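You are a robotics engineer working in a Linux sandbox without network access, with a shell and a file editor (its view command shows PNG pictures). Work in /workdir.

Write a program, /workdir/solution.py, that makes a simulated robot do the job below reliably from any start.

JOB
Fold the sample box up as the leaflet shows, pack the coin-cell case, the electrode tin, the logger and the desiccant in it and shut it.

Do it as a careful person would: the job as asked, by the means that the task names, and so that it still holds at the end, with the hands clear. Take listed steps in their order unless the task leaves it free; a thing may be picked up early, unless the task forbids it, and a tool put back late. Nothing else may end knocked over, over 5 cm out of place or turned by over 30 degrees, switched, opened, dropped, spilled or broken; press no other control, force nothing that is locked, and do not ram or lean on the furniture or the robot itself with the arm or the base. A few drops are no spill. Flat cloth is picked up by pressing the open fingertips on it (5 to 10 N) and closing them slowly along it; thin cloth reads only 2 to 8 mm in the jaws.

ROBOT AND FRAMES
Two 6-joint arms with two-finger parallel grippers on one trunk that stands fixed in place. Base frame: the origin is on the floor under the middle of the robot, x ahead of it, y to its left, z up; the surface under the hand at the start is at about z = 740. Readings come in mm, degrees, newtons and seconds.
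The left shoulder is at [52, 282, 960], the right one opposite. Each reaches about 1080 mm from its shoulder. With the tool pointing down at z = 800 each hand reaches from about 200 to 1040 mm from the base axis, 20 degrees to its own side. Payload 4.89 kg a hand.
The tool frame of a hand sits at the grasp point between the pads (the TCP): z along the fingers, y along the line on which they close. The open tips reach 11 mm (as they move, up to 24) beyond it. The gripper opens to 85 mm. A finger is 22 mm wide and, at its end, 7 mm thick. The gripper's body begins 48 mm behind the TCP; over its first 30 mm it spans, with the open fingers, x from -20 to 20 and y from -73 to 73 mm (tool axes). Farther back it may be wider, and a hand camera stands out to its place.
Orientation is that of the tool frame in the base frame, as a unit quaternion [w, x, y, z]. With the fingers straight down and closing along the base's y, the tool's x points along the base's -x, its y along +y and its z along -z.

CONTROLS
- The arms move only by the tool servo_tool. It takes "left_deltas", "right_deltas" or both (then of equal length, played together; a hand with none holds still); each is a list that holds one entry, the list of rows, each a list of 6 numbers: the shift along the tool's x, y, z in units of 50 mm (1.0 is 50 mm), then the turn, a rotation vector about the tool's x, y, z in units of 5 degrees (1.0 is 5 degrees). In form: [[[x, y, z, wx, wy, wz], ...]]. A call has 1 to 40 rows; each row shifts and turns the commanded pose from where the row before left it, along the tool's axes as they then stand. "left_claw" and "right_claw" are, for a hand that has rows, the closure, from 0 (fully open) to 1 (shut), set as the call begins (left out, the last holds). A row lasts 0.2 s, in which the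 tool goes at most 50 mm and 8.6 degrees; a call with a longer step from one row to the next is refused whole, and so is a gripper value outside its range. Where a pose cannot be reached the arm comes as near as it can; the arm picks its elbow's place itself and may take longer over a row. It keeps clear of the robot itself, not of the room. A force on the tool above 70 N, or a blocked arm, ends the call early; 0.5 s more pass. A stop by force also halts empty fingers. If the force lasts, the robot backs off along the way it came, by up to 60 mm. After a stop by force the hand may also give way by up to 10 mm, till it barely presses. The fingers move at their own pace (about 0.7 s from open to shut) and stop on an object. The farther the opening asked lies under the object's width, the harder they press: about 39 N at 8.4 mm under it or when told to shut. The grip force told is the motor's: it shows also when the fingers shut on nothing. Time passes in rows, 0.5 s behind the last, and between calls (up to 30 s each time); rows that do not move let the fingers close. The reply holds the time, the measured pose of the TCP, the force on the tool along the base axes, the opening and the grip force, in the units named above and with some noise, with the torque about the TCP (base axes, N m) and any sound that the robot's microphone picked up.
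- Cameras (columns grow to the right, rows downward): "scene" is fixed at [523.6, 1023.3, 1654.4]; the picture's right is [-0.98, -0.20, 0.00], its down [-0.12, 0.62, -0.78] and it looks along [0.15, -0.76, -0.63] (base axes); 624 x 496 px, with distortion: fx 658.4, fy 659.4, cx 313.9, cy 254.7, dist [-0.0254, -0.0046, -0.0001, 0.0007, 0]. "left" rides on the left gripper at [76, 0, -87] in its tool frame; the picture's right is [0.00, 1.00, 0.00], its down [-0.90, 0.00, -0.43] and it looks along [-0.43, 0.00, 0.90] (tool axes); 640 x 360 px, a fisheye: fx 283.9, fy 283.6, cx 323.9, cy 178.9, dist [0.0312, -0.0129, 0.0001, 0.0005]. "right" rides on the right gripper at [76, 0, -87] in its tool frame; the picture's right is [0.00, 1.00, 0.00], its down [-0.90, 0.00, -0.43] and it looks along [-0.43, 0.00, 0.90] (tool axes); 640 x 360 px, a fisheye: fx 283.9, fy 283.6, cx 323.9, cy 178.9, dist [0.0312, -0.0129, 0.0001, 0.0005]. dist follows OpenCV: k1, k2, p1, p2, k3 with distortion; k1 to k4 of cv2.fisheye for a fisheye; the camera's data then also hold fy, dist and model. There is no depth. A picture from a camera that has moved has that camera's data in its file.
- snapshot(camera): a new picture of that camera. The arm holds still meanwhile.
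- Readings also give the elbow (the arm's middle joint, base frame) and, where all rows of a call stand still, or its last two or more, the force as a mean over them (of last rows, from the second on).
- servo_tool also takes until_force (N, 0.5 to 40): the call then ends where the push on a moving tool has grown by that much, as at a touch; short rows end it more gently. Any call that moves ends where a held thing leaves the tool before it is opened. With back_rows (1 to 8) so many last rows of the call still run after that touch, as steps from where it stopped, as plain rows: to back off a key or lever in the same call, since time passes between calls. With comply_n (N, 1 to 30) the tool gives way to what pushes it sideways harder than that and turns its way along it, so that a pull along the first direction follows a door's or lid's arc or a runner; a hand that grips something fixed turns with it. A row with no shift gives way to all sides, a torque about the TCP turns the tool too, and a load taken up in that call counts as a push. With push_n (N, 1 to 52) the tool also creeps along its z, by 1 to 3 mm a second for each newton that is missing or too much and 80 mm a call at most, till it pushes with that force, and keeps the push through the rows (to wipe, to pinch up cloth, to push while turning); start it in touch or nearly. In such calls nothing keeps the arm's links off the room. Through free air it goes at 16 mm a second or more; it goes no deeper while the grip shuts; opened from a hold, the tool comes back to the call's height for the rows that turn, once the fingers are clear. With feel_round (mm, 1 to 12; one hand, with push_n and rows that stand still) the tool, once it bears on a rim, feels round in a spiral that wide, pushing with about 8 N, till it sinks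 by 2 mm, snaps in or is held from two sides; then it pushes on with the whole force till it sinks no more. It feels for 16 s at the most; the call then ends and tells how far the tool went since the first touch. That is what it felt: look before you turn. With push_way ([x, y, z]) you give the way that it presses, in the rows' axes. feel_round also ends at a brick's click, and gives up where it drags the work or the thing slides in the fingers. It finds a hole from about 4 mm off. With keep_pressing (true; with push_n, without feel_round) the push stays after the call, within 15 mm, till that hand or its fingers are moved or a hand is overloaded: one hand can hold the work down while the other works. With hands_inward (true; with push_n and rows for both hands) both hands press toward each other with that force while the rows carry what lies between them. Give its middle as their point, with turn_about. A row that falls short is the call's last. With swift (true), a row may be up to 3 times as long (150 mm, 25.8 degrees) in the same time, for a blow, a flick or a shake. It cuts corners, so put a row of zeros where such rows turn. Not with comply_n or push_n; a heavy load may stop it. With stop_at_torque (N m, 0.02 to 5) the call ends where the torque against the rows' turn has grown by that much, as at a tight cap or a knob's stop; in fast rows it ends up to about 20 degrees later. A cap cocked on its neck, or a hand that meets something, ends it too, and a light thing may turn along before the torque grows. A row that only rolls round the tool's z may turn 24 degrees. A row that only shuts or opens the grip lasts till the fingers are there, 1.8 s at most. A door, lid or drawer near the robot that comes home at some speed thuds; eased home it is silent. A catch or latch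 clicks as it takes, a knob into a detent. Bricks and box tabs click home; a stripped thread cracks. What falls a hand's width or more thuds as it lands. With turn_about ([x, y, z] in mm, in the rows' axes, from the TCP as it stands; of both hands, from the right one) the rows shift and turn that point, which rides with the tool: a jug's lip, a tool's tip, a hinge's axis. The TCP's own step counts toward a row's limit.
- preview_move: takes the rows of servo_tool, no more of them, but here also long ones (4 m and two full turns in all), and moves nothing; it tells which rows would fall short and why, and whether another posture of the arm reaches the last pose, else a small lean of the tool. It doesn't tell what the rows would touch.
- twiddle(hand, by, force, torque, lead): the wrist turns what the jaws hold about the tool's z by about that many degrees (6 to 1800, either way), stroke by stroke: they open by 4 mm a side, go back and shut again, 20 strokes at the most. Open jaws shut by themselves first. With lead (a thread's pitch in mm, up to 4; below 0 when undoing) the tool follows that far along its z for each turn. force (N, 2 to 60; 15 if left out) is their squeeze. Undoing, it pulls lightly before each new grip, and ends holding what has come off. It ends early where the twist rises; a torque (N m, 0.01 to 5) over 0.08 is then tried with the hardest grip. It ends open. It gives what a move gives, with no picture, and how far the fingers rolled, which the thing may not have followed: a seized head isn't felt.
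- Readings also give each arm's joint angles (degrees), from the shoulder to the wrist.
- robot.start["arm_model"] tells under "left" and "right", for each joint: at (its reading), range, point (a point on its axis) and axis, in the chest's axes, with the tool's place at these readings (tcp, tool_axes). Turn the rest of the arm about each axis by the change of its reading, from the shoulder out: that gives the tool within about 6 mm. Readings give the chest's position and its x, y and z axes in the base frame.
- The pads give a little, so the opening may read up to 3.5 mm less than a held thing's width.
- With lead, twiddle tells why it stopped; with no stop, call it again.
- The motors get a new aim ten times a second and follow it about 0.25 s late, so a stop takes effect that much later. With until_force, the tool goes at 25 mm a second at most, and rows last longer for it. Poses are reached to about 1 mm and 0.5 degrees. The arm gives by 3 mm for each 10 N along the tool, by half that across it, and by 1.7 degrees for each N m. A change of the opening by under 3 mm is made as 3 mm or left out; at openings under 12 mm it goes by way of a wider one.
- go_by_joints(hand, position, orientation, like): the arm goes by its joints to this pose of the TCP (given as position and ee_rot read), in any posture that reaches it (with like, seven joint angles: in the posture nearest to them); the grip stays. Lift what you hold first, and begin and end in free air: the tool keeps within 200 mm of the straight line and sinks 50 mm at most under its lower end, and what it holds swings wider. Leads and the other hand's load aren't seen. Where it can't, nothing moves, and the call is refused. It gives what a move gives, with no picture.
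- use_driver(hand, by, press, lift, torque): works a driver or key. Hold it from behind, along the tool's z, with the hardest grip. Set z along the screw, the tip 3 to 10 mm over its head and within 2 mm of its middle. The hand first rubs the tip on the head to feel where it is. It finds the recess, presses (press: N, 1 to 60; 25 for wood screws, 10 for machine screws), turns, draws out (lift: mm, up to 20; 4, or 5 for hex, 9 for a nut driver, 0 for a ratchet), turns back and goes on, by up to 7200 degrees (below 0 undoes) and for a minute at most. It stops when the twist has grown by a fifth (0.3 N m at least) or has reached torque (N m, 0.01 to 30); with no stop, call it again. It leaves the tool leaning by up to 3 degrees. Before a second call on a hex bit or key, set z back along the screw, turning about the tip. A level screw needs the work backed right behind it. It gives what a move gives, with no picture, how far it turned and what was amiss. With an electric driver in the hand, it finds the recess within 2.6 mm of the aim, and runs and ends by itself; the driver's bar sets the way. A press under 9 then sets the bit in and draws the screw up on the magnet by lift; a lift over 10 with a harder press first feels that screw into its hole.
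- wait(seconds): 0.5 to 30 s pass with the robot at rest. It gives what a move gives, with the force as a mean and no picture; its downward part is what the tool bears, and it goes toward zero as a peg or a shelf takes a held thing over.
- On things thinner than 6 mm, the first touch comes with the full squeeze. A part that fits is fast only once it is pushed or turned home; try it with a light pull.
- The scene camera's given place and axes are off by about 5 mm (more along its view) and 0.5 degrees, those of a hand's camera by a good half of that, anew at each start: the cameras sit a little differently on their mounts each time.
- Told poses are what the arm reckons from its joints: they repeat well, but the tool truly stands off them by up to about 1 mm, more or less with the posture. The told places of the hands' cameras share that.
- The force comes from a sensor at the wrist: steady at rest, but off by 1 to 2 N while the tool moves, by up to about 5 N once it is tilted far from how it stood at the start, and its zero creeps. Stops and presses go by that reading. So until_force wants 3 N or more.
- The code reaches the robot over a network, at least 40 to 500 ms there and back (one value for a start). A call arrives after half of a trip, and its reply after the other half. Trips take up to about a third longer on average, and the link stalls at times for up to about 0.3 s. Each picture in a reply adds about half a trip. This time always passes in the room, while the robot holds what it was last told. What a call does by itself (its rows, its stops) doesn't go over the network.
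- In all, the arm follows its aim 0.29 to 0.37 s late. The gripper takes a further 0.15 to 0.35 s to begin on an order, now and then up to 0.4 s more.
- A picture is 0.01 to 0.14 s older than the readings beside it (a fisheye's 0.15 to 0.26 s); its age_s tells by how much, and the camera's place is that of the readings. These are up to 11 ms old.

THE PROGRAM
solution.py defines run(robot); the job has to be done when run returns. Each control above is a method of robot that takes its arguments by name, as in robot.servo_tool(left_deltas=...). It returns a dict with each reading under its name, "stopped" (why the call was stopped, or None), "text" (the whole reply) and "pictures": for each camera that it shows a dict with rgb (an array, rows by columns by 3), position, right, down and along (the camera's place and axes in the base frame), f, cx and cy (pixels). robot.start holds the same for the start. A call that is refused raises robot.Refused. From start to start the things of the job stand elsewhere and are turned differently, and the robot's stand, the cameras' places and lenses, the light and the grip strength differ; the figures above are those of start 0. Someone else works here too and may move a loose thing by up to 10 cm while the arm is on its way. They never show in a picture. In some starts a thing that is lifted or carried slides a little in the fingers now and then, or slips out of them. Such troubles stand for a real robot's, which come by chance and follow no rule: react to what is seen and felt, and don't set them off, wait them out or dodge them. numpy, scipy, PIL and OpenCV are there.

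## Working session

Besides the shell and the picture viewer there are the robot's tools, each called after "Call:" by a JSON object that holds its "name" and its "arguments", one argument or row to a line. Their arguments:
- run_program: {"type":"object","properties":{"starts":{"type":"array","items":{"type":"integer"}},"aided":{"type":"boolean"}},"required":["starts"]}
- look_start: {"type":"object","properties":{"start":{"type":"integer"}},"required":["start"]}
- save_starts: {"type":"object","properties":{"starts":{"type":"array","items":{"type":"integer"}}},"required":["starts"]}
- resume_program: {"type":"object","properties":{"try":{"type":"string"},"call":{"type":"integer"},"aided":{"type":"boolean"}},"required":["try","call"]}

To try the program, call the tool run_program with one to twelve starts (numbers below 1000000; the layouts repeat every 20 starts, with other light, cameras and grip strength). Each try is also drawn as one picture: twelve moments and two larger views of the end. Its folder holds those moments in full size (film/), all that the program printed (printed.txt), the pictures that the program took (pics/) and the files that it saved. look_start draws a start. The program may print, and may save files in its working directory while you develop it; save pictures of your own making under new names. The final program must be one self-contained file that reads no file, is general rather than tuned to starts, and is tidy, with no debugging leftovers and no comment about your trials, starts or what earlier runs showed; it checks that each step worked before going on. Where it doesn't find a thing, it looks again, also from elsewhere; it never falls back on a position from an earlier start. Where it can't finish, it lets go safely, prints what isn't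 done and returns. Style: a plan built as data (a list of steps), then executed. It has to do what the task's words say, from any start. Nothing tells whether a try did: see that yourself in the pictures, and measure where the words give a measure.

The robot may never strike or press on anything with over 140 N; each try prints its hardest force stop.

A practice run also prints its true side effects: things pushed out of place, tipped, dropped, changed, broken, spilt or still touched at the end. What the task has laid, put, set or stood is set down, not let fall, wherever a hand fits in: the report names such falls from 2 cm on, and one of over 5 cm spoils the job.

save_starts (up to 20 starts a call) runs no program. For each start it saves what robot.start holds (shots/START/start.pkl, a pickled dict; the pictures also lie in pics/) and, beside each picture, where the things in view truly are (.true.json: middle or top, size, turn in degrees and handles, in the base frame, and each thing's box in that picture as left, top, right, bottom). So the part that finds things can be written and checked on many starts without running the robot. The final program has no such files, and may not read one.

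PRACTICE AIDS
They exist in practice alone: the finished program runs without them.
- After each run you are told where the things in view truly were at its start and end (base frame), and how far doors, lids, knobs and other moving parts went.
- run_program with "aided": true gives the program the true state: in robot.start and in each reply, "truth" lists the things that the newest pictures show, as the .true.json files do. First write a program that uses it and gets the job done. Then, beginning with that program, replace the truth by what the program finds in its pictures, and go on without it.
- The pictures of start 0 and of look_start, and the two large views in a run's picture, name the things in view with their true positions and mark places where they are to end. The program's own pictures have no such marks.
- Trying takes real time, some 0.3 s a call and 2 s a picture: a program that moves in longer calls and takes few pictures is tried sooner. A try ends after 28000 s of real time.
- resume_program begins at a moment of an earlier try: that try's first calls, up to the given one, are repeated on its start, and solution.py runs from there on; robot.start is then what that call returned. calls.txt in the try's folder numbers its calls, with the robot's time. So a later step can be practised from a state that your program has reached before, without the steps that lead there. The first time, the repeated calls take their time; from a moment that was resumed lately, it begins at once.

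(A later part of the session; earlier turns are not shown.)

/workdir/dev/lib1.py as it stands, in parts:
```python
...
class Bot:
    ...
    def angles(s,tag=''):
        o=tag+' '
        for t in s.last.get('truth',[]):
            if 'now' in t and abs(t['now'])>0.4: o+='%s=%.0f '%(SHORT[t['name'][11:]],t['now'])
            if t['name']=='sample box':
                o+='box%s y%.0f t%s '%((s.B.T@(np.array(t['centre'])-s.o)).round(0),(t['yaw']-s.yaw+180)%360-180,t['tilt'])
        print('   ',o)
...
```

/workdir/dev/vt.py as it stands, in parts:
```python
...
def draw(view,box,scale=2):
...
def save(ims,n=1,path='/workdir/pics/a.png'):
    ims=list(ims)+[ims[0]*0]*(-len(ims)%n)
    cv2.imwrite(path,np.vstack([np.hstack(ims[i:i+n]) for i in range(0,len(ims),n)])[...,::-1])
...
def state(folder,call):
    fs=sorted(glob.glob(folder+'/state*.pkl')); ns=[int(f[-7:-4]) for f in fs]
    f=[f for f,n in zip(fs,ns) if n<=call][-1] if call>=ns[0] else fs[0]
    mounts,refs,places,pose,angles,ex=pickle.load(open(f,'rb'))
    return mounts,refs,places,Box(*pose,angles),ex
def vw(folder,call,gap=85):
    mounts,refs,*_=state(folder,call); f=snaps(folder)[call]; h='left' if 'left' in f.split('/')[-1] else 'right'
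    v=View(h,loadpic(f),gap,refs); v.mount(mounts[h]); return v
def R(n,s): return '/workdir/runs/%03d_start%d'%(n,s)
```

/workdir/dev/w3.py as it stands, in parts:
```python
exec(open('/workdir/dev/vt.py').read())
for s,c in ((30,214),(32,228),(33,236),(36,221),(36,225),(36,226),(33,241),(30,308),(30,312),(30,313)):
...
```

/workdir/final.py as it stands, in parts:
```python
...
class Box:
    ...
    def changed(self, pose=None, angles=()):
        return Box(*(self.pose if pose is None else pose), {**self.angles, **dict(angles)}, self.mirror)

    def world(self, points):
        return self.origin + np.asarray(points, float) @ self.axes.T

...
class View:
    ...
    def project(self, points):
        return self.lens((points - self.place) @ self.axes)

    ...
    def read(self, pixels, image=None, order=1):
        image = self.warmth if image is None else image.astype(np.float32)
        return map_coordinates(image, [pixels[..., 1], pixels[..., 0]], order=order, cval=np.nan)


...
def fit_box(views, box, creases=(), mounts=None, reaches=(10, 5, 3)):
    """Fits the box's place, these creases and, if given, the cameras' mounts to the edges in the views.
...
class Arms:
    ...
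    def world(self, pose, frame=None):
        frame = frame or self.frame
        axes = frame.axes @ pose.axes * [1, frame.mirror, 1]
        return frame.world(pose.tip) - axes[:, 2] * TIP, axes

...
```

Call:
{"name": "run_program", "arguments": {
  "starts": [40,41,42,43,44,45,46,47],
  "aided": true
}}

```text
start 40: the program ran to its end; ended at 634 s after 332 calls; force stops 0; side effects: none; picture: runs/038_start40/film.png
truly, at the start (base frame, mm): sample box middle [658.0, 31.0, 741.0], turned 172.0 degrees; coin-cell case middle [860.0, -405.0, 748.0], turned -54.0 degrees; sample box inside top [657.0, 29.0, 743.0], turned 172.0 degrees; electrode tin middle [744.0, -360.0, 749.0], turned 150.0 degrees; logger middle [619.0, 370.0, 748.0], turned 14.0 degrees; desiccant middle [927.0, 316.0, 748.0], turned -140.0 degrees; sample box right lid wing middle [528.0, -181.0, 741.0], turned to 0.0 degrees (shut 90.0, open 0.0); sample box lid middle [627.0, -191.0, 741.0], turned to 0.0 degrees (shut 90.0, open 0.0); sample box right front ear middle [565.0, 160.0, 741.0], turned to -0.0 degrees (shut 90.0, open 0.0); sample box right back ear middle [534.0, -67.0, 741.0], turned to 0.0 degrees (shut 90.0, open 0.0); sample box back wall middle [642.0, -83.0, 741.0], turned to -0.0 degrees (shut 90.0, open 0.0); sample box wall top middle [678.0, 173.0, 741.0], turned to -0.0 degrees (shut 90.0, open 0.0); sample box front wall middle [674.0, 145.0, 741.0], turned to -0.0 degrees (shut 90.0, open 0.0); sample box inner wall middle [681.0, 201.0, 741.0], turned to -0.0 degrees (shut 90.0, open 0.0); sample box lid flap middle [612.0, -295.0, 741.0], turned to 0.0 degrees (shut 90.0, open 0.0); sample box right side middle [549.0,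 46.0, 741.0], turned to 0.0 degrees (shut 90.0, open 0.0)
truly, at the end (base frame, mm): sample box middle [692.0, 52.0, 741.0], turned 179.0 degrees; sample box wall top middle [692.0, 138.0, 793.0], turned to 88.7 degrees (shut 90.0, open 0.0); sample box lid flap middle [692.0, 129.0, 774.0], turned to 87.8 degrees (shut 90.0, open 0.0); sample box front wall middle [693.0, 141.0, 767.0], turned to 89.4 degrees (shut 90.0, open 0.0); sample box lid middle [691.0, 44.0, 794.0], turned to 91.8 degrees (shut 90.0, open 0.0); sample box back wall middle [691.0, -39.0, 767.0], turned to 87.5 degrees (shut 90.0, open 0.0); sample box right lid wing middle [613.0, 49.0, 774.0], turned to 93.4 degrees (shut 90.0, open 0.0); sample box right side middle [608.0, 52.0, 767.0], turned to 89.9 degrees (shut 90.0, open 0.0); sample box left side middle [776.0, 51.0, 767.0], turned to 89.9 degrees (shut 90.0, open 0.0); leaflet middle [1025.0, -41.0, 873.0], turned -105.0 degrees
truly, parts that move: sample box right lid wing turns from 90 (shut) to 0 (open) degrees: 0 at the start, 0 to 161.5 on the way, 93.4 at the end; sample box lid turns from 90 (shut) to 0 (open) degrees: 0 at the start, -0.4 to 91.8 on the way, 91.8 at the end; sample box right front ear turns from 90 (shut) to 0 (open) degrees: -0 at the start, -64 to 155.1 on the way, 89.6 at the end; sample box right back ear turns from 90 (shut) to 0 (open) degrees: 0 at the start, -64 to 157.1 on the way, 89.5 at the end; sample box back wall turns from 90 (shut) to 0 (open) degrees: -0 at the start, -0.1 to 90.5 on the way, 87.5 at the end; sample box wall top turns from 90 (shut) to 0 (open) degrees: -0 at the start, -0 to 98.1 on the way, 88.7 at the end; sample box front wall turns from 90 (shut) to 0 (open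) degrees: -0 at the start, -0 to 90.5 on the way, 89.4 at the end; sample box inner wall turns from 90 (shut) to 0 (open) degrees: -0 at the start, -0 to 109.7 on the way, 90.5 at the end
The box is packed and shut.

start 41: the program ran to its end; ended at 759 s after 377 calls; force stops 0; side effects: none; picture: runs/038_start41/film.png
truly, at the start (base frame, mm): sample box middle [483.0, -145.0, 741.0], turned -10.0 degrees; coin-cell case middle [618.0, -405.0, 748.0], turned 136.0 degrees; sample box inside top [483.0, -144.0, 743.0], turned -10.0 degrees; electrode tin middle [465.0, -477.0, 749.0], turned -110.0 degrees; logger middle [663.0, 262.0, 748.0], turned 87.0 degrees; desiccant middle [617.0, 384.0, 748.0], turned 125.0 degrees; sample box lid flap middle [540.0, 179.0, 741.0], turned to 0.0 degrees (shut 90.0, open 0.0); sample box lid middle [522.0, 76.0, 741.0], turned to 0.0 degrees (shut 90.0, open 0.0); sample box right front ear middle [571.0, -278.0, 741.0], turned to -0.0 degrees (shut 90.0, open 0.0); sample box left lid wing middle [424.0, 96.0, 741.0], turned to 0.0 degrees (shut 90.0, open 0.0); sample box right lid wing middle [620.0, 62.0, 741.0], turned to 0.0 degrees (shut 90.0, open 0.0); sample box back wall middle [503.0, -32.0, 741.0], turned to -0.0 degrees (shut 90.0, open 0.0); sample box inner wall middle [454.0, -315.0, 741.0], turned to -0.0 degrees (shut 90.0, open 0.0); sample box wall top middle [458.0, -287.0, 741.0], turned to -0.0 degrees (shut 90.0, open 0.0); sample box front wall middle [463.0, -259.0, 741.0], turned to -0.0 degrees (shut 90.0, open 0.0); sample box right side middle [591.0, -164.0, 741.0], turned to 0.0 degrees (shut 90.0, open 0.0)
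truly, at the end (base frame, mm): sample box middle [490.0, -153.0, 741.0], turned -3.0 degrees; sample box wall top middle [486.0, -239.0, 792.0], turned to 90.8 degrees (shut 90.0, open 0.0); sample box lid flap middle [487.0, -231.0, 773.0], turned to 87.6 degrees (shut 90.0, open 0.0); sample box front wall middle [486.0, -242.0, 767.0], turned to 89.4 degrees (shut 90.0, open 0.0); sample box back wall middle [494.0, -63.0, 767.0], turned to 87.5 degrees (shut 90.0, open 0.0); sample box lid middle [491.0, -146.0, 793.0], turned to 92.0 degrees (shut 90.0, open 0.0); sample box left back ear middle [439.0, -65.0, 767.0], turned to 89.5 degrees (shut 90.0, open 0.0); sample box left lid wing middle [412.0, -146.0, 773.0], turned to 93.8 degrees (shut 90.0, open 0.0); sample box left side middle [406.0, -149.0, 767.0], turned to 89.8 degrees (shut 90.0, open 0.0); sample box right side middle [574.0, -157.0, 767.0], turned to 89.8 degrees (shut 90.0, open 0.0); leaflet middle [840.0, -32.0, 873.0], turned -77.0 degrees
truly, parts that move: sample box lid flap turns from 90 (shut) to 0 (open) degrees: 0 at the start, 0 to 108.3 on the way, 87.6 at the end; sample box lid turns from 90 (shut) to 0 (open) degrees: 0 at the start, -0.5 to 92.1 on the way, 92 at the end; sample box right front ear turns from 90 (shut) to 0 (open) degrees: -0 at the start, -67.3 to 153.7 on the way, 89.6 at the end; sample box left lid wing turns from 90 (shut) to 0 (open) degrees: 0 at the start, 0 to 162.7 on the way, 93.8 at the end; sample box right lid wing turns from 90 (shut) to 0 (open) degrees: 0 at the start, 0 to 164.6 on the way, 95 at the end; sample box back wall turns from 90 (shut) to 0 (open) degrees: -0 at the start, -0.2 to 90.5 on the way, 87.5 at the end; sample box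 inner wall turns from 90 (shut) to 0 (open) degrees: -0 at the start, -0 to 109.9 on the way, 88.5 at the end; sample box wall top turns from 90 (shut) to 0 (open) degrees: -0 at the start, -0 to 98.1 on the way, 90.8 at the end
Not done: shut the lid

start 42: the program ran to its end; ended at 685 s after 304 calls; force stops 0; side effects: none; picture: runs/038_start42/film.png
truly, at the start (base frame, mm): sample box middle [685.0, 108.0, 741.0], turned -25.0 degrees; coin-cell case middle [772.0, -305.0, 748.0], turned 34.0 degrees; sample box inside top [685.0, 110.0, 743.0], turned -25.0 degrees; electrode tin middle [544.0, -214.0, 749.0], turned 123.0 degrees; logger middle [576.0, 376.0, 748.0], turned 26.0 degrees; desiccant middle [536.0, 483.0, 748.0], turned -28.0 degrees; sample box inner wall middle [611.0, -47.0, 741.0], turned to -0.0 degrees (shut 90.0, open 0.0); sample box wall top middle [623.0, -21.0, 741.0], turned to -0.0 degrees (shut 90.0, open 0.0); sample box front wall middle [636.0, 5.0, 741.0], turned to -0.0 degrees (shut 90.0, open 0.0); sample box left front ear middle [537.0, 51.0, 741.0], turned to -0.0 degrees (shut 90.0, open 0.0); sample box right front ear middle [735.0, -42.0, 741.0], turned to -0.0 degrees (shut 90.0, open 0.0); sample box left lid wing middle [692.0, 357.0, 741.0], turned to 0.0 degrees (shut 90.0, open 0.0); sample box left back ear middle [635.0, 259.0, 741.0], turned to 0.0 degrees (shut 90.0, open 0.0); sample box lid middle [781.0, 311.0, 741.0], turned to 0.0 degrees (shut 90.0, open 0.0); sample box back wall middle [734.0, 212.0, 741.0], turned to -0.0 degrees (shut 90.0, open 0.0); sample box left side middle [586.0, 155.0, 741.0], turned to 0.0 degrees (shut 90.0, open 0.0)
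truly, at the end (base frame, mm): sample box middle [688.0, -32.0, 741.0], turned -6.0 degrees; sample box wall top middle [679.0, -118.0, 792.0], turned to 90.9 degrees (shut 90.0, open 0.0); sample box lid flap middle [680.0, -110.0, 774.0], turned to 87.9 degrees (shut 90.0, open 0.0); sample box front wall middle [678.0, -121.0, 767.0], turned to 89.4 degrees (shut 90.0, open 0.0); sample box inner wall middle [679.0, -114.0, 767.0], turned to 88.3 degrees (shut 90.0, open 0.0); sample box left front ear middle [624.0, -112.0, 767.0], turned to 89.6 degrees (shut 90.0, open 0.0); sample box lid middle [689.0, -25.0, 794.0], turned to 91.6 degrees (shut 90.0, open 0.0); sample box back wall middle [697.0, 57.0, 767.0], turned to 87.5 degrees (shut 90.0, open 0.0); sample box left back ear middle [642.0, 59.0, 767.0], turned to 89.5 degrees (shut 90.0, open 0.0); sample box left lid wing middle [610.0, -21.0, 774.0], turned to 92.8 degrees (shut 90.0, open 0.0); sample box left side middle [604.0, -24.0, 767.0], turned to 89.9 degrees (shut 90.0, open 0.0); sample box right side middle [771.0, -41.0, 767.0], turned to 89.9 degrees (shut 90.0, open 0.0); leaflet middle [984.0, 59.0, 873.0], turned -99.0 degrees
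truly, parts that move: sample box inner wall turns from 90 (shut) to 0 (open) degrees: -0 at the start, -0 to 108.8 on the way, 88.3 at the end; sample box wall top turns from 90 (shut) to 0 (open) degrees: -0 at the start, -0 to 98.1 on the way, 90.9 at the end; sample box front wall turns from 90 (shut) to 0 (open) degrees: -0 at the start, -0 to 90.5 on the way, 89.4 at the end; sample box left front ear turns from 90 (shut) to 0 (open) degrees: -0 at the start, -61.7 to 151.6 on the way, 89.6 at the end; sample box right front ear turns from 90 (shut) to 0 (open) degrees: -0 at the start, -61.5 to 154.5 on the way, 89.6 at the end; sample box left lid wing turns from 90 (shut) to 0 (open) degrees: 0 at the start, 0 to 160.2 on the way, 92.8 at the end; sample box left back ear turns from 90 (shut) to 0 (open) degrees: 0 at the start, -61.7 to 158.7 on the way, 89.5 at the end; sample box lid turns from 90 (shut) to 0 (open) degrees: 0 at the start, -0.5 to 91.7 on the way, 91.6 at the end
The box is packed and shut.

start 43: the program ran to its end; ended at 585 s after 320 calls; force stops 0; side effects: none; picture: runs/038_start43/film.png
truly, at the start (base frame, mm): sample box middle [604.0, 27.0, 741.0], turned 179.0 degrees; coin-cell case middle [761.0, -310.0, 748.0], turned 156.0 degrees; sample box inside top [604.0, 25.0, 743.0], turned 179.0 degrees; electrode tin middle [601.0, -392.0, 749.0], turned -36.0 degrees; logger middle [652.0, 436.0, 748.0], turned 94.0 degrees; desiccant middle [823.0, 489.0, 748.0], turned -36.0 degrees; sample box lid flap middle [599.0, -302.0, 741.0], turned to 0.0 degrees (shut 90.0, open 0.0); sample box lid middle [601.0, -197.0, 741.0], turned to 0.0 degrees (shut 90.0, open 0.0); sample box left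 lid wing middle [700.0, -202.0, 741.0], turned to 0.0 degrees (shut 90.0, open 0.0); sample box inner wall middle [607.0, 199.0, 741.0], turned to 0.0 degrees (shut 90.0, open 0.0); sample box right lid wing middle [501.0, -199.0, 741.0], turned to 0.0 degrees (shut 90.0, open 0.0); sample box wall top middle [606.0, 171.0, 741.0], turned to -0.0 degrees (shut 90.0, open 0.0); sample box front wall middle [606.0, 142.0, 741.0], turned to -0.0 degrees (shut 90.0, open 0.0); sample box back wall middle [602.0, -88.0, 741.0], turned to -0.0 degrees (shut 90.0, open 0.0); sample box left back ear middle [712.0, -89.0, 741.0], turned to 0.0 degrees (shut 90.0, open 0.0); sample box right front ear middle [496.0, 143.0, 741.0], turned to -0.0 degrees (shut 90.0, open 0.0)
truly, at the end (base frame, mm): sample box middle [598.0, 36.0, 741.0], turned -177.0 degrees; sample box wall top middle [594.0, 122.0, 793.0], turned to 89.4 degrees (shut 90.0, open 0.0); sample box lid flap middle [595.0, 114.0, 773.0], turned to 87.7 degrees (shut 90.0, open 0.0); sample box front wall middle [594.0, 126.0, 767.0], turned to 89.4 degrees (shut 90.0, open 0.0); sample box inner wall middle [594.0, 118.0, 767.0], turned to 89.8 degrees (shut 90.0, open 0.0); sample box lid middle [599.0, 29.0, 793.0], turned to 91.9 degrees (shut 90.0, open 0.0); sample box back wall middle [603.0, -54.0, 767.0], turned to 87.5 degrees (shut 90.0, open 0.0); sample box right back ear middle [547.0, -52.0, 767.0], turned to 89.5 degrees (shut 90.0, open 0.0); sample box right lid wing middle [520.0, 29.0, 774.0], turned to 92.5 degrees (shut 90.0, open 0.0); sample box right side middle [515.0, 32.0, 767.0], turned to 89.9 degrees (shut 90.0, open 0.0); sample box left side middle [682.0, 41.0, 767.0],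 turned to 89.9 degrees (shut 90.0, open 0.0); leaflet middle [953.0, 57.0, 873.0], turned -100.0 degrees
truly, parts that move: sample box lid flap turns from 90 (shut) to 0 (open) degrees: 0 at the start, 0 to 108.3 on the way, 87.7 at the end; sample box lid turns from 90 (shut) to 0 (open) degrees: 0 at the start, -0.5 to 91.9 on the way, 91.9 at the end; sample box left lid wing turns from 90 (shut) to 0 (open) degrees: 0 at the start, 0 to 165.8 on the way, 95.4 at the end; sample box inner wall turns from 90 (shut) to 0 (open) degrees: 0 at the start, 0 to 109.3 on the way, 89.8 at the end; sample box right lid wing turns from 90 (shut) to 0 (open) degrees: 0 at the start, 0 to 160.5 on the way, 92.5 at the end; sample box wall top turns from 90 (shut) to 0 (open) degrees: -0 at the start, -0 to 98.2 on the way, 89.4 at the end; sample box front wall turns from 90 (shut) to 0 (open) degrees: -0 at the start, -0 to 90.5 on the way, 89.4 at the end; sample box back wall turns from 90 (shut) to 0 (open) degrees: -0 at the start, -0.1 to 90.5 on the way, 87.5 at the end
The box is packed and shut.

start 44: the program ran to its end; ended at 588 s after 304 calls; force stops 0; side effects: none; picture: runs/038_start44/film.png
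truly, at the start (base frame, mm): sample box middle [641.0, -40.0, 741.0], turned 9.0 degrees; coin-cell case middle [770.0, -436.0, 748.0], turned 49.0 degrees; sample box inside top [640.0, -39.0, 743.0], turned 9.0 degrees; electrode tin middle [626.0, -336.0, 749.0], turned -100.0 degrees; logger middle [909.0, 291.0, 748.0], turned -4.0 degrees; desiccant middle [749.0, 381.0, 748.0], turned 81.0 degrees; sample box left lid wing middle [508.0, 170.0, 741.0], turned to 0.0 degrees (shut 90.0, open 0.0); sample box lid middle [607.0, 181.0, 741.0], turned to 0.0 degrees (shut 90.0, open 0.0); sample box left back ear middle [515.0, 56.0, 741.0], turned to 0.0 degrees (shut 90.0, open 0.0); sample box back wall middle [623.0, 73.0, 741.0], turned to -0.0 degrees (shut 90.0, open 0.0); sample box lid flap middle [591.0, 285.0, 741.0], turned to 0.0 degrees (shut 90.0, open 0.0); sample box right lid wing middle [704.0, 200.0, 741.0], turned to 0.0 degrees (shut 90.0, open 0.0); sample box inner wall middle [667.0, -210.0, 741.0], turned to -0.0 degrees (shut 90.0, open 0.0); sample box right back ear middle [732.0, 89.0, 741.0], turned to 0.0 degrees (shut 90.0, open 0.0); sample box wall top middle [662.0, -182.0, 741.0], turned to -0.0 degrees (shut 90.0, open 0.0); sample box left front ear middle [550.0, -171.0, 741.0], turned to -0.0 degrees (shut 90.0, open 0.0)
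truly, at the end (base frame, mm): sample box middle [682.0, -55.0, 741.0], turned -5.0 degrees; sample box wall top middle [675.0, -141.0, 793.0], turned to 87.2 degrees (shut 90.0, open 0.0); sample box lid flap middle [676.0, -133.0, 775.0], turned to 88.1 degrees (shut 90.0, open 0.0); sample box front wall middle [675.0, -144.0, 767.0], turned to 89.4 degrees (shut 90.0, open 0.0); sample box left front ear middle [620.0, -136.0, 767.0], turned to 89.6 degrees (shut 90.0, open 0.0); sample box lid middle [683.0, -48.0, 794.0], turned to 91.4 degrees (shut 90.0, open 0.0); sample box back wall middle [690.0, 35.0, 767.0], turned to 87.4 degrees (shut 90.0, open 0.0); sample box left back ear middle [634.0, 35.0, 767.0], turned to 89.4 degrees (shut 90.0, open 0.0); sample box left lid wing middle [604.0, -45.0, 774.0], turned to 90.5 degrees (shut 90.0, open 0.0); sample box left side middle [599.0, -48.0, 767.0], turned to 89.7 degrees (shut 90.0, open 0.0); sample box right side middle [766.0, -62.0, 767.0], turned to 89.9 degrees (shut 90.0, open 0.0); leaflet middle [1029.0, 37.0, 873.0], turned -94.0 degrees
truly, parts that move: sample box left lid wing turns from 90 (shut) to 0 (open) degrees: 0 at the start, 0 to 157.3 on the way, 90.5 at the end; sample box lid turns from 90 (shut) to 0 (open) degrees: 0 at the start, -0.5 to 91.4 on the way, 91.4 at the end; sample box left back ear turns from 90 (shut) to 0 (open) degrees: 0 at the start, -51.3 to 156.7 on the way, 89.4 at the end; sample box back wall turns from 90 (shut) to 0 (open) degrees: -0 at the start, -0.1 to 90.5 on the way, 87.4 at the end; sample box lid flap turns from 90 (shut) to 0 (open) degrees: 0 at the start, 0 to 106.2 on the way, 88.1 at the end; sample box right lid wing turns from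 90 (shut) to 0 (open) degrees: 0 at the start, 0 to 164.9 on the way, 94.8 at the end; sample box inner wall turns from 90 (shut) to 0 (open) degrees: -0 at the start, -0 to 108.7 on the way, 92 at the end; sample box right back ear turns from 90 (shut) to 0 (open) degrees: 0 at the start, -68 to 157 on the way, 89.4 at the end
The box is packed and shut.

start 45: the program ran to its end; ended at 104 s after 62 calls; force stops 0; side effects: none; picture: runs/038_start45/film.png
truly, at the start (base frame, mm): sample box middle [755.0, -60.0, 741.0], turned -27.0 degrees; coin-cell case middle [825.0, -326.0, 748.0], turned -63.0 degrees; sample box inside top [756.0, -59.0, 743.0], turned -27.0 degrees; electrode tin middle [848.0, -450.0, 749.0], turned -56.0 degrees; logger middle [587.0, 303.0, 748.0], turned 50.0 degrees; desiccant middle [782.0, 329.0, 748.0], turned -129.0 degrees; sample box inner wall middle [677.0, -213.0, 741.0], turned to 0.0 degrees (shut 90.0, open 0.0); sample box right front ear middle [800.0, -212.0, 741.0], turned to -0.0 degrees (shut 90.0, open 0.0); sample box wall top middle [690.0, -188.0, 741.0], turned to -0.0 degrees (shut 90.0, open 0.0); sample box front wall middle [703.0, -162.0, 741.0], turned to -0.0 degrees (shut 90.0, open 0.0); sample box left back ear middle [709.0, 91.0, 741.0], turned to 0.0 degrees (shut 90.0, open 0.0); sample box left side middle [657.0, -10.0, 741.0], turned to 0.0 degrees (shut 90.0, open 0.0); sample box left lid wing middle [770.0, 188.0, 741.0], turned to 0.0 degrees (shut 90.0, open 0.0); sample box left front ear middle [605.0, -113.0, 741.0], turned to -0.0 degrees (shut 90.0, open 0.0); sample box right side middle [853.0, -110.0, 741.0], turned to 0.0 degrees (shut 90.0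, open 0.0); sample box back wall middle [807.0, 42.0, 741.0], turned to -0.0 degrees (shut 90.0, open 0.0)
truly, at the end (base frame, mm): sample box middle [756.0, -61.0, 741.0], turned -27.0 degrees; coin-cell case middle [825.0, -326.0, 748.0], turned -63.0 degrees; sample box inside top [756.0, -60.0, 743.0], turned -27.0 degrees; electrode tin middle [848.0, -450.0, 749.0], turned -56.0 degrees; logger middle [587.0, 303.0, 748.0], turned 50.0 degrees; desiccant middle [782.0, 329.0, 748.0], turned -129.0 degrees; sample box left lid wing middle [770.0, 187.0, 742.0], turned to 0.0 degrees (shut 90.0, open 0.0); sample box inner wall middle [678.0, -215.0, 742.0], turned to -0.0 degrees (shut 90.0, open 0.0); sample box left back ear middle [710.0, 90.0, 742.0], turned to 0.0 degrees (shut 90.0, open 0.0); sample box right front ear middle [801.0, -213.0, 742.0], turned to 0.0 degrees (shut 90.0, open 0.0); sample box wall top middle [691.0, -189.0, 742.0], turned to -0.0 degrees (shut 90.0, open 0.0); sample box front wall middle [704.0, -164.0, 742.0], turned to 0.0 degrees (shut 90.0, open 0.0); sample box lid middle [857.0, 139.0, 741.0], turned to 0.0 degrees (shut 90.0, open 0.0); sample box back wall middle [808.0, 41.0, 741.0], turned to -0.0 degrees (shut 90.0, open 0.0); sample box lid flap middle [905.0, 232.0, 741.0], turned to -0.0 degrees (shut 90.0, open 0.0); sample box right side middle [853.0, -111.0, 742.0], turned to 0.0 degrees (shut 90.0, open 0.0)
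truly, parts that move: sample box inner wall turns from 90 (shut) to 0 (open) degrees: 0 at the start, 0 to 0 on the way, -0 at the end; sample box right front ear turns from 90 (shut) to 0 (open) degrees: -0 at the start, -0 to -0 on the way, 0 at the end; sample box wall top turns from 90 (shut) to 0 (open) degrees: -0 at the start, -0 to -0 on the way, -0 at the end; sample box front wall turns from 90 (shut) to 0 (open) degrees: -0 at the start, -0 to -0 on the way, 0 at the end; sample box left back ear turns from 90 (shut) to 0 (open) degrees: 0 at the start, 0 to 0 on the way, 0 at the end; sample box left side turns from 90 (shut) to 0 (open) degrees: 0 at the start, 0 to 0 on the way, 0 at the end; sample box left lid wing turns from 90 (shut) to 0 (open) degrees: 0 at the start, 0 to 0 on the way, 0 at the end; sample box left front ear turns from 90 (shut) to 0 (open) degrees: -0 at the start, -0 to -0 on the way, 0 at the end
fold up one side: a pose is out of reach
fold up one side: a pose is out of reach
fold up one side: a pose is out of reach
fold up one side: a pose is out of reach
Not done: fold up one side; fold up the other side; fold in the near back ear; fold in the far back ear; fold in the near front ear; fold in the far front ear; fold up the front wall; roll the inner wall over; fold up the far wing; fold up the near wing; fold up the flap; fold up the back wall; pack the coin-cell case; pack the electrode tin; pack the logger; pack the desiccant; shut the lid

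start 46: the program ran to its end; ended at 114 s after 62 calls; force stops 0; side effects: none; picture: runs/038_start46/film.png
truly, at the start (base frame, mm): sample box middle [786.0, -39.0, 741.0], turned 179.0 degrees; coin-cell case middle [819.0, -487.0, 748.0], turned 124.0 degrees; sample box inside top [786.0, -41.0, 743.0], turned 179.0 degrees; electrode tin middle [672.0, -436.0, 749.0], turned 119.0 degrees; logger middle [763.0, 380.0, 748.0], turned -83.0 degrees; desiccant middle [800.0, 241.0, 748.0], turned -123.0 degrees; sample box right lid wing middle [682.0, -265.0, 741.0], turned to 0.0 degrees (shut 90.0, open 0.0); sample box lid flap middle [780.0, -368.0, 741.0], turned to 0.0 degrees (shut 90.0, open 0.0); sample box lid middle [782.0, -263.0, 741.0], turned to 0.0 degrees (shut 90.0, open 0.0); sample box right back ear middle [674.0, -151.0, 741.0], turned to 0.0 degrees (shut 90.0, open 0.0); sample box inner wall middle [789.0, 133.0, 741.0], turned to 0.0 degrees (shut 90.0, open 0.0); sample box right front ear middle [678.0, 78.0, 741.0], turned to -0.0 degrees (shut 90.0, open 0.0); sample box back wall middle [784.0, -154.0, 741.0], turned to -0.0 degrees (shut 90.0, open 0.0); sample box wall top middle [788.0, 104.0, 741.0], turned to -0.0 degrees (shut 90.0, open 0.0); sample box left lid wing middle [881.0, -268.0, 741.0], turned to 0.0 degrees (shut 90.0, open 0.0); sample box front wall middle [788.0, 76.0, 741.0], turned to -0.0 degrees (shut 90.0, open 0.0)
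truly, at the end (base frame, mm): sample box middle [786.0, -39.0, 741.0], turned 179.0 degrees; coin-cell case middle [819.0, -487.0, 748.0], turned 124.0 degrees; sample box inside top [786.0, -41.0, 743.0], turned 179.0 degrees; electrode tin middle [672.0, -436.0, 749.0], turned 119.0 degrees; logger middle [763.0, 380.0, 748.0], turned -83.0 degrees; desiccant middle [800.0, 241.0, 748.0], turned -123.0 degrees; sample box lid middle [783.0, -263.0, 741.0], turned to -0.0 degrees (shut 90.0, open 0.0); sample box inner wall middle [790.0, 133.0, 742.0], turned to -0.0 degrees (shut 90.0, open 0.0); sample box wall top middle [789.0, 105.0, 742.0], turned to -0.0 degrees (shut 90.0, open 0.0); sample box right lid wing middle [683.0, -265.0, 742.0], turned to 0.0 degrees (shut 90.0, open 0.0); sample box front wall middle [789.0, 76.0, 742.0], turned to 0.0 degrees (shut 90.0, open 0.0); sample box lid flap middle [781.0, -368.0, 741.0], turned to -0.0 degrees (shut 90.0, open 0.0); sample box right front ear middle [679.0, 78.0, 742.0], turned to 0.0 degrees (shut 90.0, open 0.0); sample box back wall middle [784.0, -154.0, 741.0], turned to 0.0 degrees (shut 90.0, open 0.0); sample box left lid wing middle [882.0, -268.0, 742.0], turned to 0.0 degrees (shut 90.0, open 0.0); sample box right back ear middle [675.0, -151.0, 742.0], turned to 0.0 degrees (shut 90.0, open 0.0)
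truly, parts that move: sample box right lid wing turns from 90 (shut) to 0 (open) degrees: 0 at the start, 0 to 0 on the way, 0 at the end; sample box lid flap turns from 90 (shut) to 0 (open) degrees: 0 at the start, 0 to 0 on the way, -0 at the end; sample box lid turns from 90 (shut) to 0 (open) degrees: 0 at the start, 0 to 0 on the way, -0 at the end; sample box right back ear turns from 90 (shut) to 0 (open) degrees: 0 at the start, 0 to 0 on the way, 0 at the end; sample box inner wall turns from 90 (shut) to 0 (open) degrees: 0 at the start, 0 to 0 on the way, -0 at the end; sample box right front ear turns from 90 (shut) to 0 (open) degrees: -0 at the start, -0 to -0 on the way, 0 at the end; sample box back wall turns from 90 (shut) to 0 (open) degrees: -0 at the start, -0 to -0 on the way, 0 at the end; sample box wall top turns from 90 (shut) to 0 (open) degrees: -0 at the start, -0 to -0 on the way, -0 at the end
fold up one side: a pose is out of reach
fold up one side: a pose is out of reach
fold up one side: a pose is out of reach
fold up one side: a pose is out of reach
Not done: fold up one side; fold up the other side; fold in the near back ear; fold in the far back ear; fold in the near front ear; fold in the far front ear; fold up the front wall; roll the inner wall over; fold up the far wing; fold up the near wing; fold up the flap; fold up the back wall; pack the coin-cell case; pack the electrode tin; pack the logger; pack the desiccant; shut the lid

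start 47: the program ran to its end; ended at 625 s after 336 calls; force stops 0; side effects: none; picture: runs/038_start47/film.png
truly, at the start (base frame, mm): sample box middle [550.0, 127.0, 741.0], turned 160.0 degrees; coin-cell case middle [700.0, -232.0, 748.0], turned 80.0 degrees; sample box inside top [549.0, 125.0, 743.0], turned 160.0 degrees; electrode tin middle [551.0, -364.0, 749.0], turned -139.0 degrees; logger middle [633.0, 546.0, 748.0], turned 148.0 degrees; desiccant middle [654.0, 469.0, 748.0], turned -173.0 degrees; sample box left lid wing middle [564.0, -121.0, 741.0], turned to 0.0 degrees (shut 90.0, open 0.0); sample box lid middle [472.0, -84.0, 741.0], turned to -0.0 degrees (shut 90.0, open 0.0); sample box left back ear middle [613.0, -18.0, 741.0], turned to 0.0 degrees (shut 90.0, open 0.0); sample box back wall middle [510.0, 19.0, 741.0], turned to -0.0 degrees (shut 90.0, open 0.0); sample box inner wall middle [609.0, 288.0, 741.0], turned to -0.0 degrees (shut 90.0, open 0.0); sample box lid flap middle [436.0, -182.0, 741.0], turned to 0.0 degrees (shut 90.0, open 0.0); sample box wall top middle [599.0, 261.0, 741.0], turned to -0.0 degrees (shut 90.0, open 0.0); sample box right lid wing middle [378.0, -53.0, 741.0], turned to 0.0 degrees (shut 90.0, open 0.0); sample box left side middle [652.0, 89.0, 741.0], turned to -0.0 degrees (shut 90.0, open 0.0); sample box right back ear middle [407.0, 57.0, 741.0], turned to 0.0 degrees (shut 90.0, open 0.0)
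truly, at the end (base frame, mm): sample box middle [585.0, 173.0, 741.0], turned 180.0 degrees; sample box wall top middle [586.0, 259.0, 792.0], turned to 91.3 degrees (shut 90.0, open 0.0); sample box lid flap middle [586.0, 250.0, 774.0], turned to 87.8 degrees (shut 90.0, open 0.0); sample box front wall middle [586.0, 262.0, 767.0], turned to 89.4 degrees (shut 90.0, open 0.0); sample box inner wall middle [586.0, 255.0, 767.0], turned to 87.9 degrees (shut 90.0, open 0.0); sample box lid middle [585.0, 166.0, 794.0], turned to 91.8 degrees (shut 90.0, open 0.0); sample box back wall middle [585.0, 83.0, 767.0], turned to 87.5 degrees (shut 90.0, open 0.0); sample box right lid wing middle [507.0, 169.0, 774.0], turned to 93.9 degrees (shut 90.0, open 0.0); sample box right side middle [502.0, 173.0, 767.0], turned to 90.1 degrees (shut 90.0, open 0.0); sample box left side middle [669.0, 173.0, 767.0], turned to 90.1 degrees (shut 90.0, open 0.0); leaflet middle [868.0, 54.0, 873.0], turned -98.0 degrees
truly, parts that move: sample box left lid wing turns from 90 (shut) to 0 (open) degrees: 0 at the start, 0 to 163.9 on the way, 94.6 at the end; sample box lid turns from 90 (shut) to 0 (open) degrees: -0 at the start, -0.6 to 91.8 on the way, 91.8 at the end; sample box left back ear turns from 90 (shut) to 0 (open) degrees: 0 at the start, -68.3 to 158.6 on the way, 89.5 at the end; sample box back wall turns from 90 (shut) to 0 (open) degrees: -0 at the start, -0.1 to 90.5 on the way, 87.5 at the end; sample box inner wall turns from 90 (shut) to 0 (open) degrees: -0 at the start, -0 to 109.9 on the way, 87.9 at the end; sample box lid flap turns from 90 (shut) to 0 (open) degrees: 0 at the start, 0 to 107.7 on the way, 87.8 at the end; sample box wall top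 turns from 90 (shut) to 0 (open) degrees: -0 at the start, -0 to 98.1 on the way, 91.3 at the end; sample box right lid wing turns from 90 (shut) to 0 (open) degrees: 0 at the start, 0 to 162.8 on the way, 93.9 at the end
pack the coin-cell case: stopped in row 12 (right hand): the held thing left the tool; the commanded pose is now the measured one
The box is packed and shut.
```

```bash
cd /workdir; python3 dev/summ.py 038 | cut -c1-200 | awk '!seen[substr($0,12,70)]++ || /==|END/'; grep -h "lid=.*/" runs/038*/log.txt | grep -v "BW=3" | cut -c1-85; head -12 runs/038_start45/log.txt | cut -c1-130
```

```text
== 038_start40
   look 48 moved[38. 10.  6.] @fold up the other side
   look 331 q0.74 @shut the lid
   END 633.5
== 038_start41
   look 48 moved[12. 26. 10.] @fold up the other side
   AGAIN shut the lid 301
   AGAIN shut the lid 326
   AGAIN shut the lid 351
   END 759.2
== 038_start42
   look 48 moved[   4. -130.   21.] @fold up the other side
   END 684.5
== 038_start43
   END 584.7
== 038_start44
   look 48 moved[47. -2. -9.] @fold up the other side
   END 588.3
== 038_start45
   ! 25  left hand out of reach, approached as far as the arm can: row 6 (row 6: joint 3 at its end (1 is at the shoulder); short by 23.0 mm and 1.0 degrees) @fold up one side
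   TROUBLE 25 Trouble('a pose is out of reach') @fold up one side
   AGAIN fold up one side 31
   TROUBLE 35 Trouble('a pose is out of reach') @fold up one side
   AGAIN fold up one side 41
   TROUBLE 45 Trouble('a pose is out of reach') @fold up one side
   AGAIN fold up one side 51
   TROUBLE 55 Trouble('a pose is out of reach') @fold up one side
   END 104.1
== 038_start46
   ! 25  right hand out of reach, approached as far as the arm can: row 6 (row 6: joint 3 at its end (1 is at the shoulder); short by 9.0 mm and 0.0 degrees) @fold up one side
   END 114.1
== 038_start47
   look 48 moved[42. 34. 17.] @fold up the other side
   AGAIN roll the inner wall over 147
   TROUBLE 240 Trouble('stopped in row 12 (right hand): the held thing left the tool; the commanded pose is now the measured one') @pack the coin-cell case
   AGAIN pack the coin-cell case 245
   END 624.9
  look 331 t631 [690.6  50.5 179.5] q0.74 BW=86/88 lid=92/92 flap=67/88 | true box[ 1
  look 301 t610 [ 491.7 -131.    -2.4] q0.89 BW=87/88 lid=88/92 flap=67/88 | true box
  look 326 t659 [ 491.8 -138.6   -2.6] q0.90 BW=87/88 lid=88/92 flap=68/88 | true box
  look 351 t708 [ 491.4 -145.5   -2.8] q0.90 BW=87/88 lid=89/92 flap=67/88 | true box
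  look 376 t757 [ 490.7 -153.1   -2.8] q0.89 BW=87/88 lid=88/92 flap=67/88 | true box
  look 303 t682 [688.  -32.   -6.1] q0.89 BW=87/88 lid=91/92 flap=67/88 | true box[ 0
  look 319 t583 [599.3  35.9 182.9] q0.93 BW=84/88 lid=94/92 flap=65/88 | true box[-1
  look 303 t586 [683.5 -54.3  -5.1] q0.88 BW=87/87 lid=91/91 flap=65/88 | true box[-1
  look 335 t623 [585.8 172.7 180. ] q0.82 BW=85/88 lid=93/92 flap=66/88 | true box[-0
  look 21 t30 [754.8 -59.9 -27. ] q1.00  | true box[ 0.2 -0.1] y-0 
STEP fold up one side 21
   m22 hold_down:951 |r [-17.3 -35.1  89.4] e[ 0.7 -0.1 -0.6] F[-1.2 -1.3 -0.5] g52 box[ 0.2 -0.1] y-0 
   confirm 23 q1.00
   m24 hold_down:954 |r [-17.5 -35.    2.8] e[ 0.5  0.  16.8] F[-4.5 -4.2 35.4] g56 box[ 0.2 -0.1] y-0 
   ! 25  left hand out of reach, approached as far as the arm can: row 6 (row 6: joint 3 at its end (1 is at the shoulder); short 
   m25 pry:985 |l [ 68.7  66.1 137.7] e[0. 0. 0.] F[-0.4  0.   0.5] g30 box[ 0.2 -0.1] y-0 
  TROUBLE 25 Trouble('a pose is out of reach')
   ! 26 stopped in row 5 (right hand): the held thing left the tool; the commanded pose is now the measured one
  look 31 t47 [755.1 -60.5 -26.9] q1.00 FS=0/0 FBE=-2/0 FFE=-0/0 | true box[ 0.1 -0.5] y-0 
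STEP fold up one side 31
   m32 hold_down:951 |r [-17.9 -34.8  89.8] e[ 0.1  0.2 -0.2] F[-0.8 -0.7 -0.8] g52 box[ 0.1 -0.5] y-0 
```

```bash
cd /workdir; python3 - <<'E'
import pickle,numpy as np
np.set_printoptions(suppress=True,precision=2,linewidth=200)
s=pickle.load(open('shots/5/start.pkl','rb')); m=s['arm_model']['left']
print(m.keys() if isinstance(m,dict) else type(m))
for k,v in m.items():
    if isinstance(v,list) and isinstance(v[0],dict):
        for j in v: print(j)
    else: print(k,v)
E
sed -n '147,150p' runs/038_start47/log.txt | head -0; awk '/STEP roll the inner wall over/,/STEP fold up the far wing/' runs/038_start47/log.txt | grep -E "look|heard" | cut -c1-100;  awk '/STEP pack the coin/,/STEP pack the elec/' runs/038_start47/log.txt | grep -E "carry|hover" | cut -c1-85
```

```text
dict_keys(['at', 'range', 'point', 'axis', 'slides', 'tcp', 'tool_axes'])
at [11.0, 16.91, 0.0, 85.68, 102.6, 89.99, 11.04]
range [[-170.0, 170.0], [-95.0, 112.0], [0.0, 0.0], [2.0, 164.0], [-66.0, 273.0], [-170.0, 170.0], [-175.0, 175.0]]
point [[60.0, 420.0, 0.0], [33.7, 284.5, 0.0], [33.7, 284.5, 0.0], [180.0, 389.5, 406.6], [555.6, 316.5, 321.2], [531.3, 191.9, 321.2], [629.5, 172.7, 221.2]]
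axis [[0.0, 0.0, -1.0], [0.1908, 0.9816, 0.0], [0.0, 0.0, 0.0], [0.1908, 0.9816, 0.0], [-0.1908, -0.9816, 0.0], [0.9816, -0.1908, 0.0001], [0.0, 0.0002, 1.0]]
slides [False, False, False, False, False, False, False]
tcp [629.5, 172.7, 79.1]
tool_axes [[-1.0, -0.0006, 0.0], [-0.0006, 1.0, -0.0002], [0.0, -0.0002, -1.0]]
  look 147 t278 [590.9 159.9 178.7] q0.90 FW=47/50 WT=48/54 IW=61/52 | true box[ 0.1 -0.1] y0 FBE=90
   ! 158  heard: click, click
  look 167 t313 [591.8 160.1 178.7] q0.99 FW=89/89 WT=89/92 IW=89/87 | true box[0.2 0.1] y0 FBE=90 I
  look 172 t318 [591.7 161.2 178.6] q0.98  | true box[0.3 1.2] y0 FBE=90 IW=87 WT=92 FS=90 NBE=89 NF
   m235 hover:783 |r [110.1 393.4 100. ] e[0.2 0.  0. ] F[-0.1 -0.   0.7] g85 box[-0.
   m237 carry:807 |r [112.4 396.4  30.3] e[ 0.2 -0.3  0.3] F[ 0.3 -0.3  0.9] g67 box[
   m238 carry:808 |r [112.1 396.5   4.7] e[-0.1 -0.2  0.7] F[0.7 0.6 0.8] g67 box[-0.
   m239 carry:810 |r [112.1 396.5   4.7] e[-0.1 -0.2  0.7] F[0.9 0.4 0.8] g51 box[-0.
   m240 carry:818 |r [ 78.2 311.1 190.3] e[0. 0. 0.] F[0.7 0.4 0.4] g42 box[-0.6  0.9
   m247 hover:783 |r [ 95.5 358.7  99.6] e[-0.4 -0.6 -0.4] F[0.5 0.2 0.5] g85 box[-0.
   m249 carry:807 |r [ 96.1 362.2  30.2] e[0.  1.  0.2] F[-0.   0.3  1.2] g67 box[-0.
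   m250 carry:808 |r [ 96.4 362.1   4.2] e[0.3 0.9 0.2] F[1.  0.2 0.8] g67 box[-0.5  
   m251 carry:810 |r [ 96.2 362.3   4.4] e[0.2 1.1 0.4] F[0.7 0.6 0.8] g51 box[-0.5  
   m252 carry:818 |r [-30.2  30.3 188.7] e[ 0.3  0.3 -1.3] F[ 0.4  0.4 -0.4] g51 box[
```

```bash
cd /workdir; cat > dev/w2.py <<'E'
exec(open('/workdir/dev/vt.py').read())
ims=[]
for s,c in ((41,301),(40,331),(42,303),(43,319),(44,303),(47,335)):
    f=R(38,s); m,r,pl,box,ex=state(f,c); v=vw(f,c); p=v.project(box.world((0,0,30))).astype(int)
    o=[]
    for a in (180,177,174):
        b=box.changed(angles={'back wall':87.5,'lid':a-87.5,'flap':88})
        g,q=fit_box([v],b,['lid'],reaches=(5,3)); o.append((round(g.angles['lid']+87.5,1),round(q,2)))
    print(s,o,np.round(g.pose-box.pose,1))
    if s in (41,40): im=draw(v,box,3); ims.append(im[max(0,p[1]-65)*3:][:390,max(0,p[0]-75)*3:][:,:450])
save(ims,2)
E
python3 dev/w2.py
```

```text
41 [(np.float64(195.8), np.float64(0.69)), (np.float64(178.3), np.float64(0.96)), (np.float64(178.3), np.float64(0.94))] [0.2 0.3 0.1]
40 [(np.float64(197.2), np.float64(0.67)), (np.float64(178.2), np.float64(0.88)), (np.float64(178.1), np.float64(0.9))] [-0.1 -0.5 -0.1]
42 [(np.float64(206.4), np.float64(0.77)), (np.float64(178.3), np.float64(0.97)), (np.float64(178.2), np.float64(0.95))] [0.1 0.8 0.1]
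43 [(np.float64(202.1), np.float64(0.68)), (np.float64(178.2), np.float64(0.9)), (np.float64(178.2), np.float64(0.9))] [-0.2 -0.3  0.1]
44 [(np.float64(175.2), np.float64(0.65)), (np.float64(178.1), np.float64(0.9)), (np.float64(178.0), np.float64(0.89))] [-0.2  0.4  0. ]
47 [(np.float64(205.5), np.float64(0.69)), (np.float64(178.3), np.float64(0.93)), (np.float64(178.3), np.float64(0.9))] [ 0.3 -0.3 -0.1]
```

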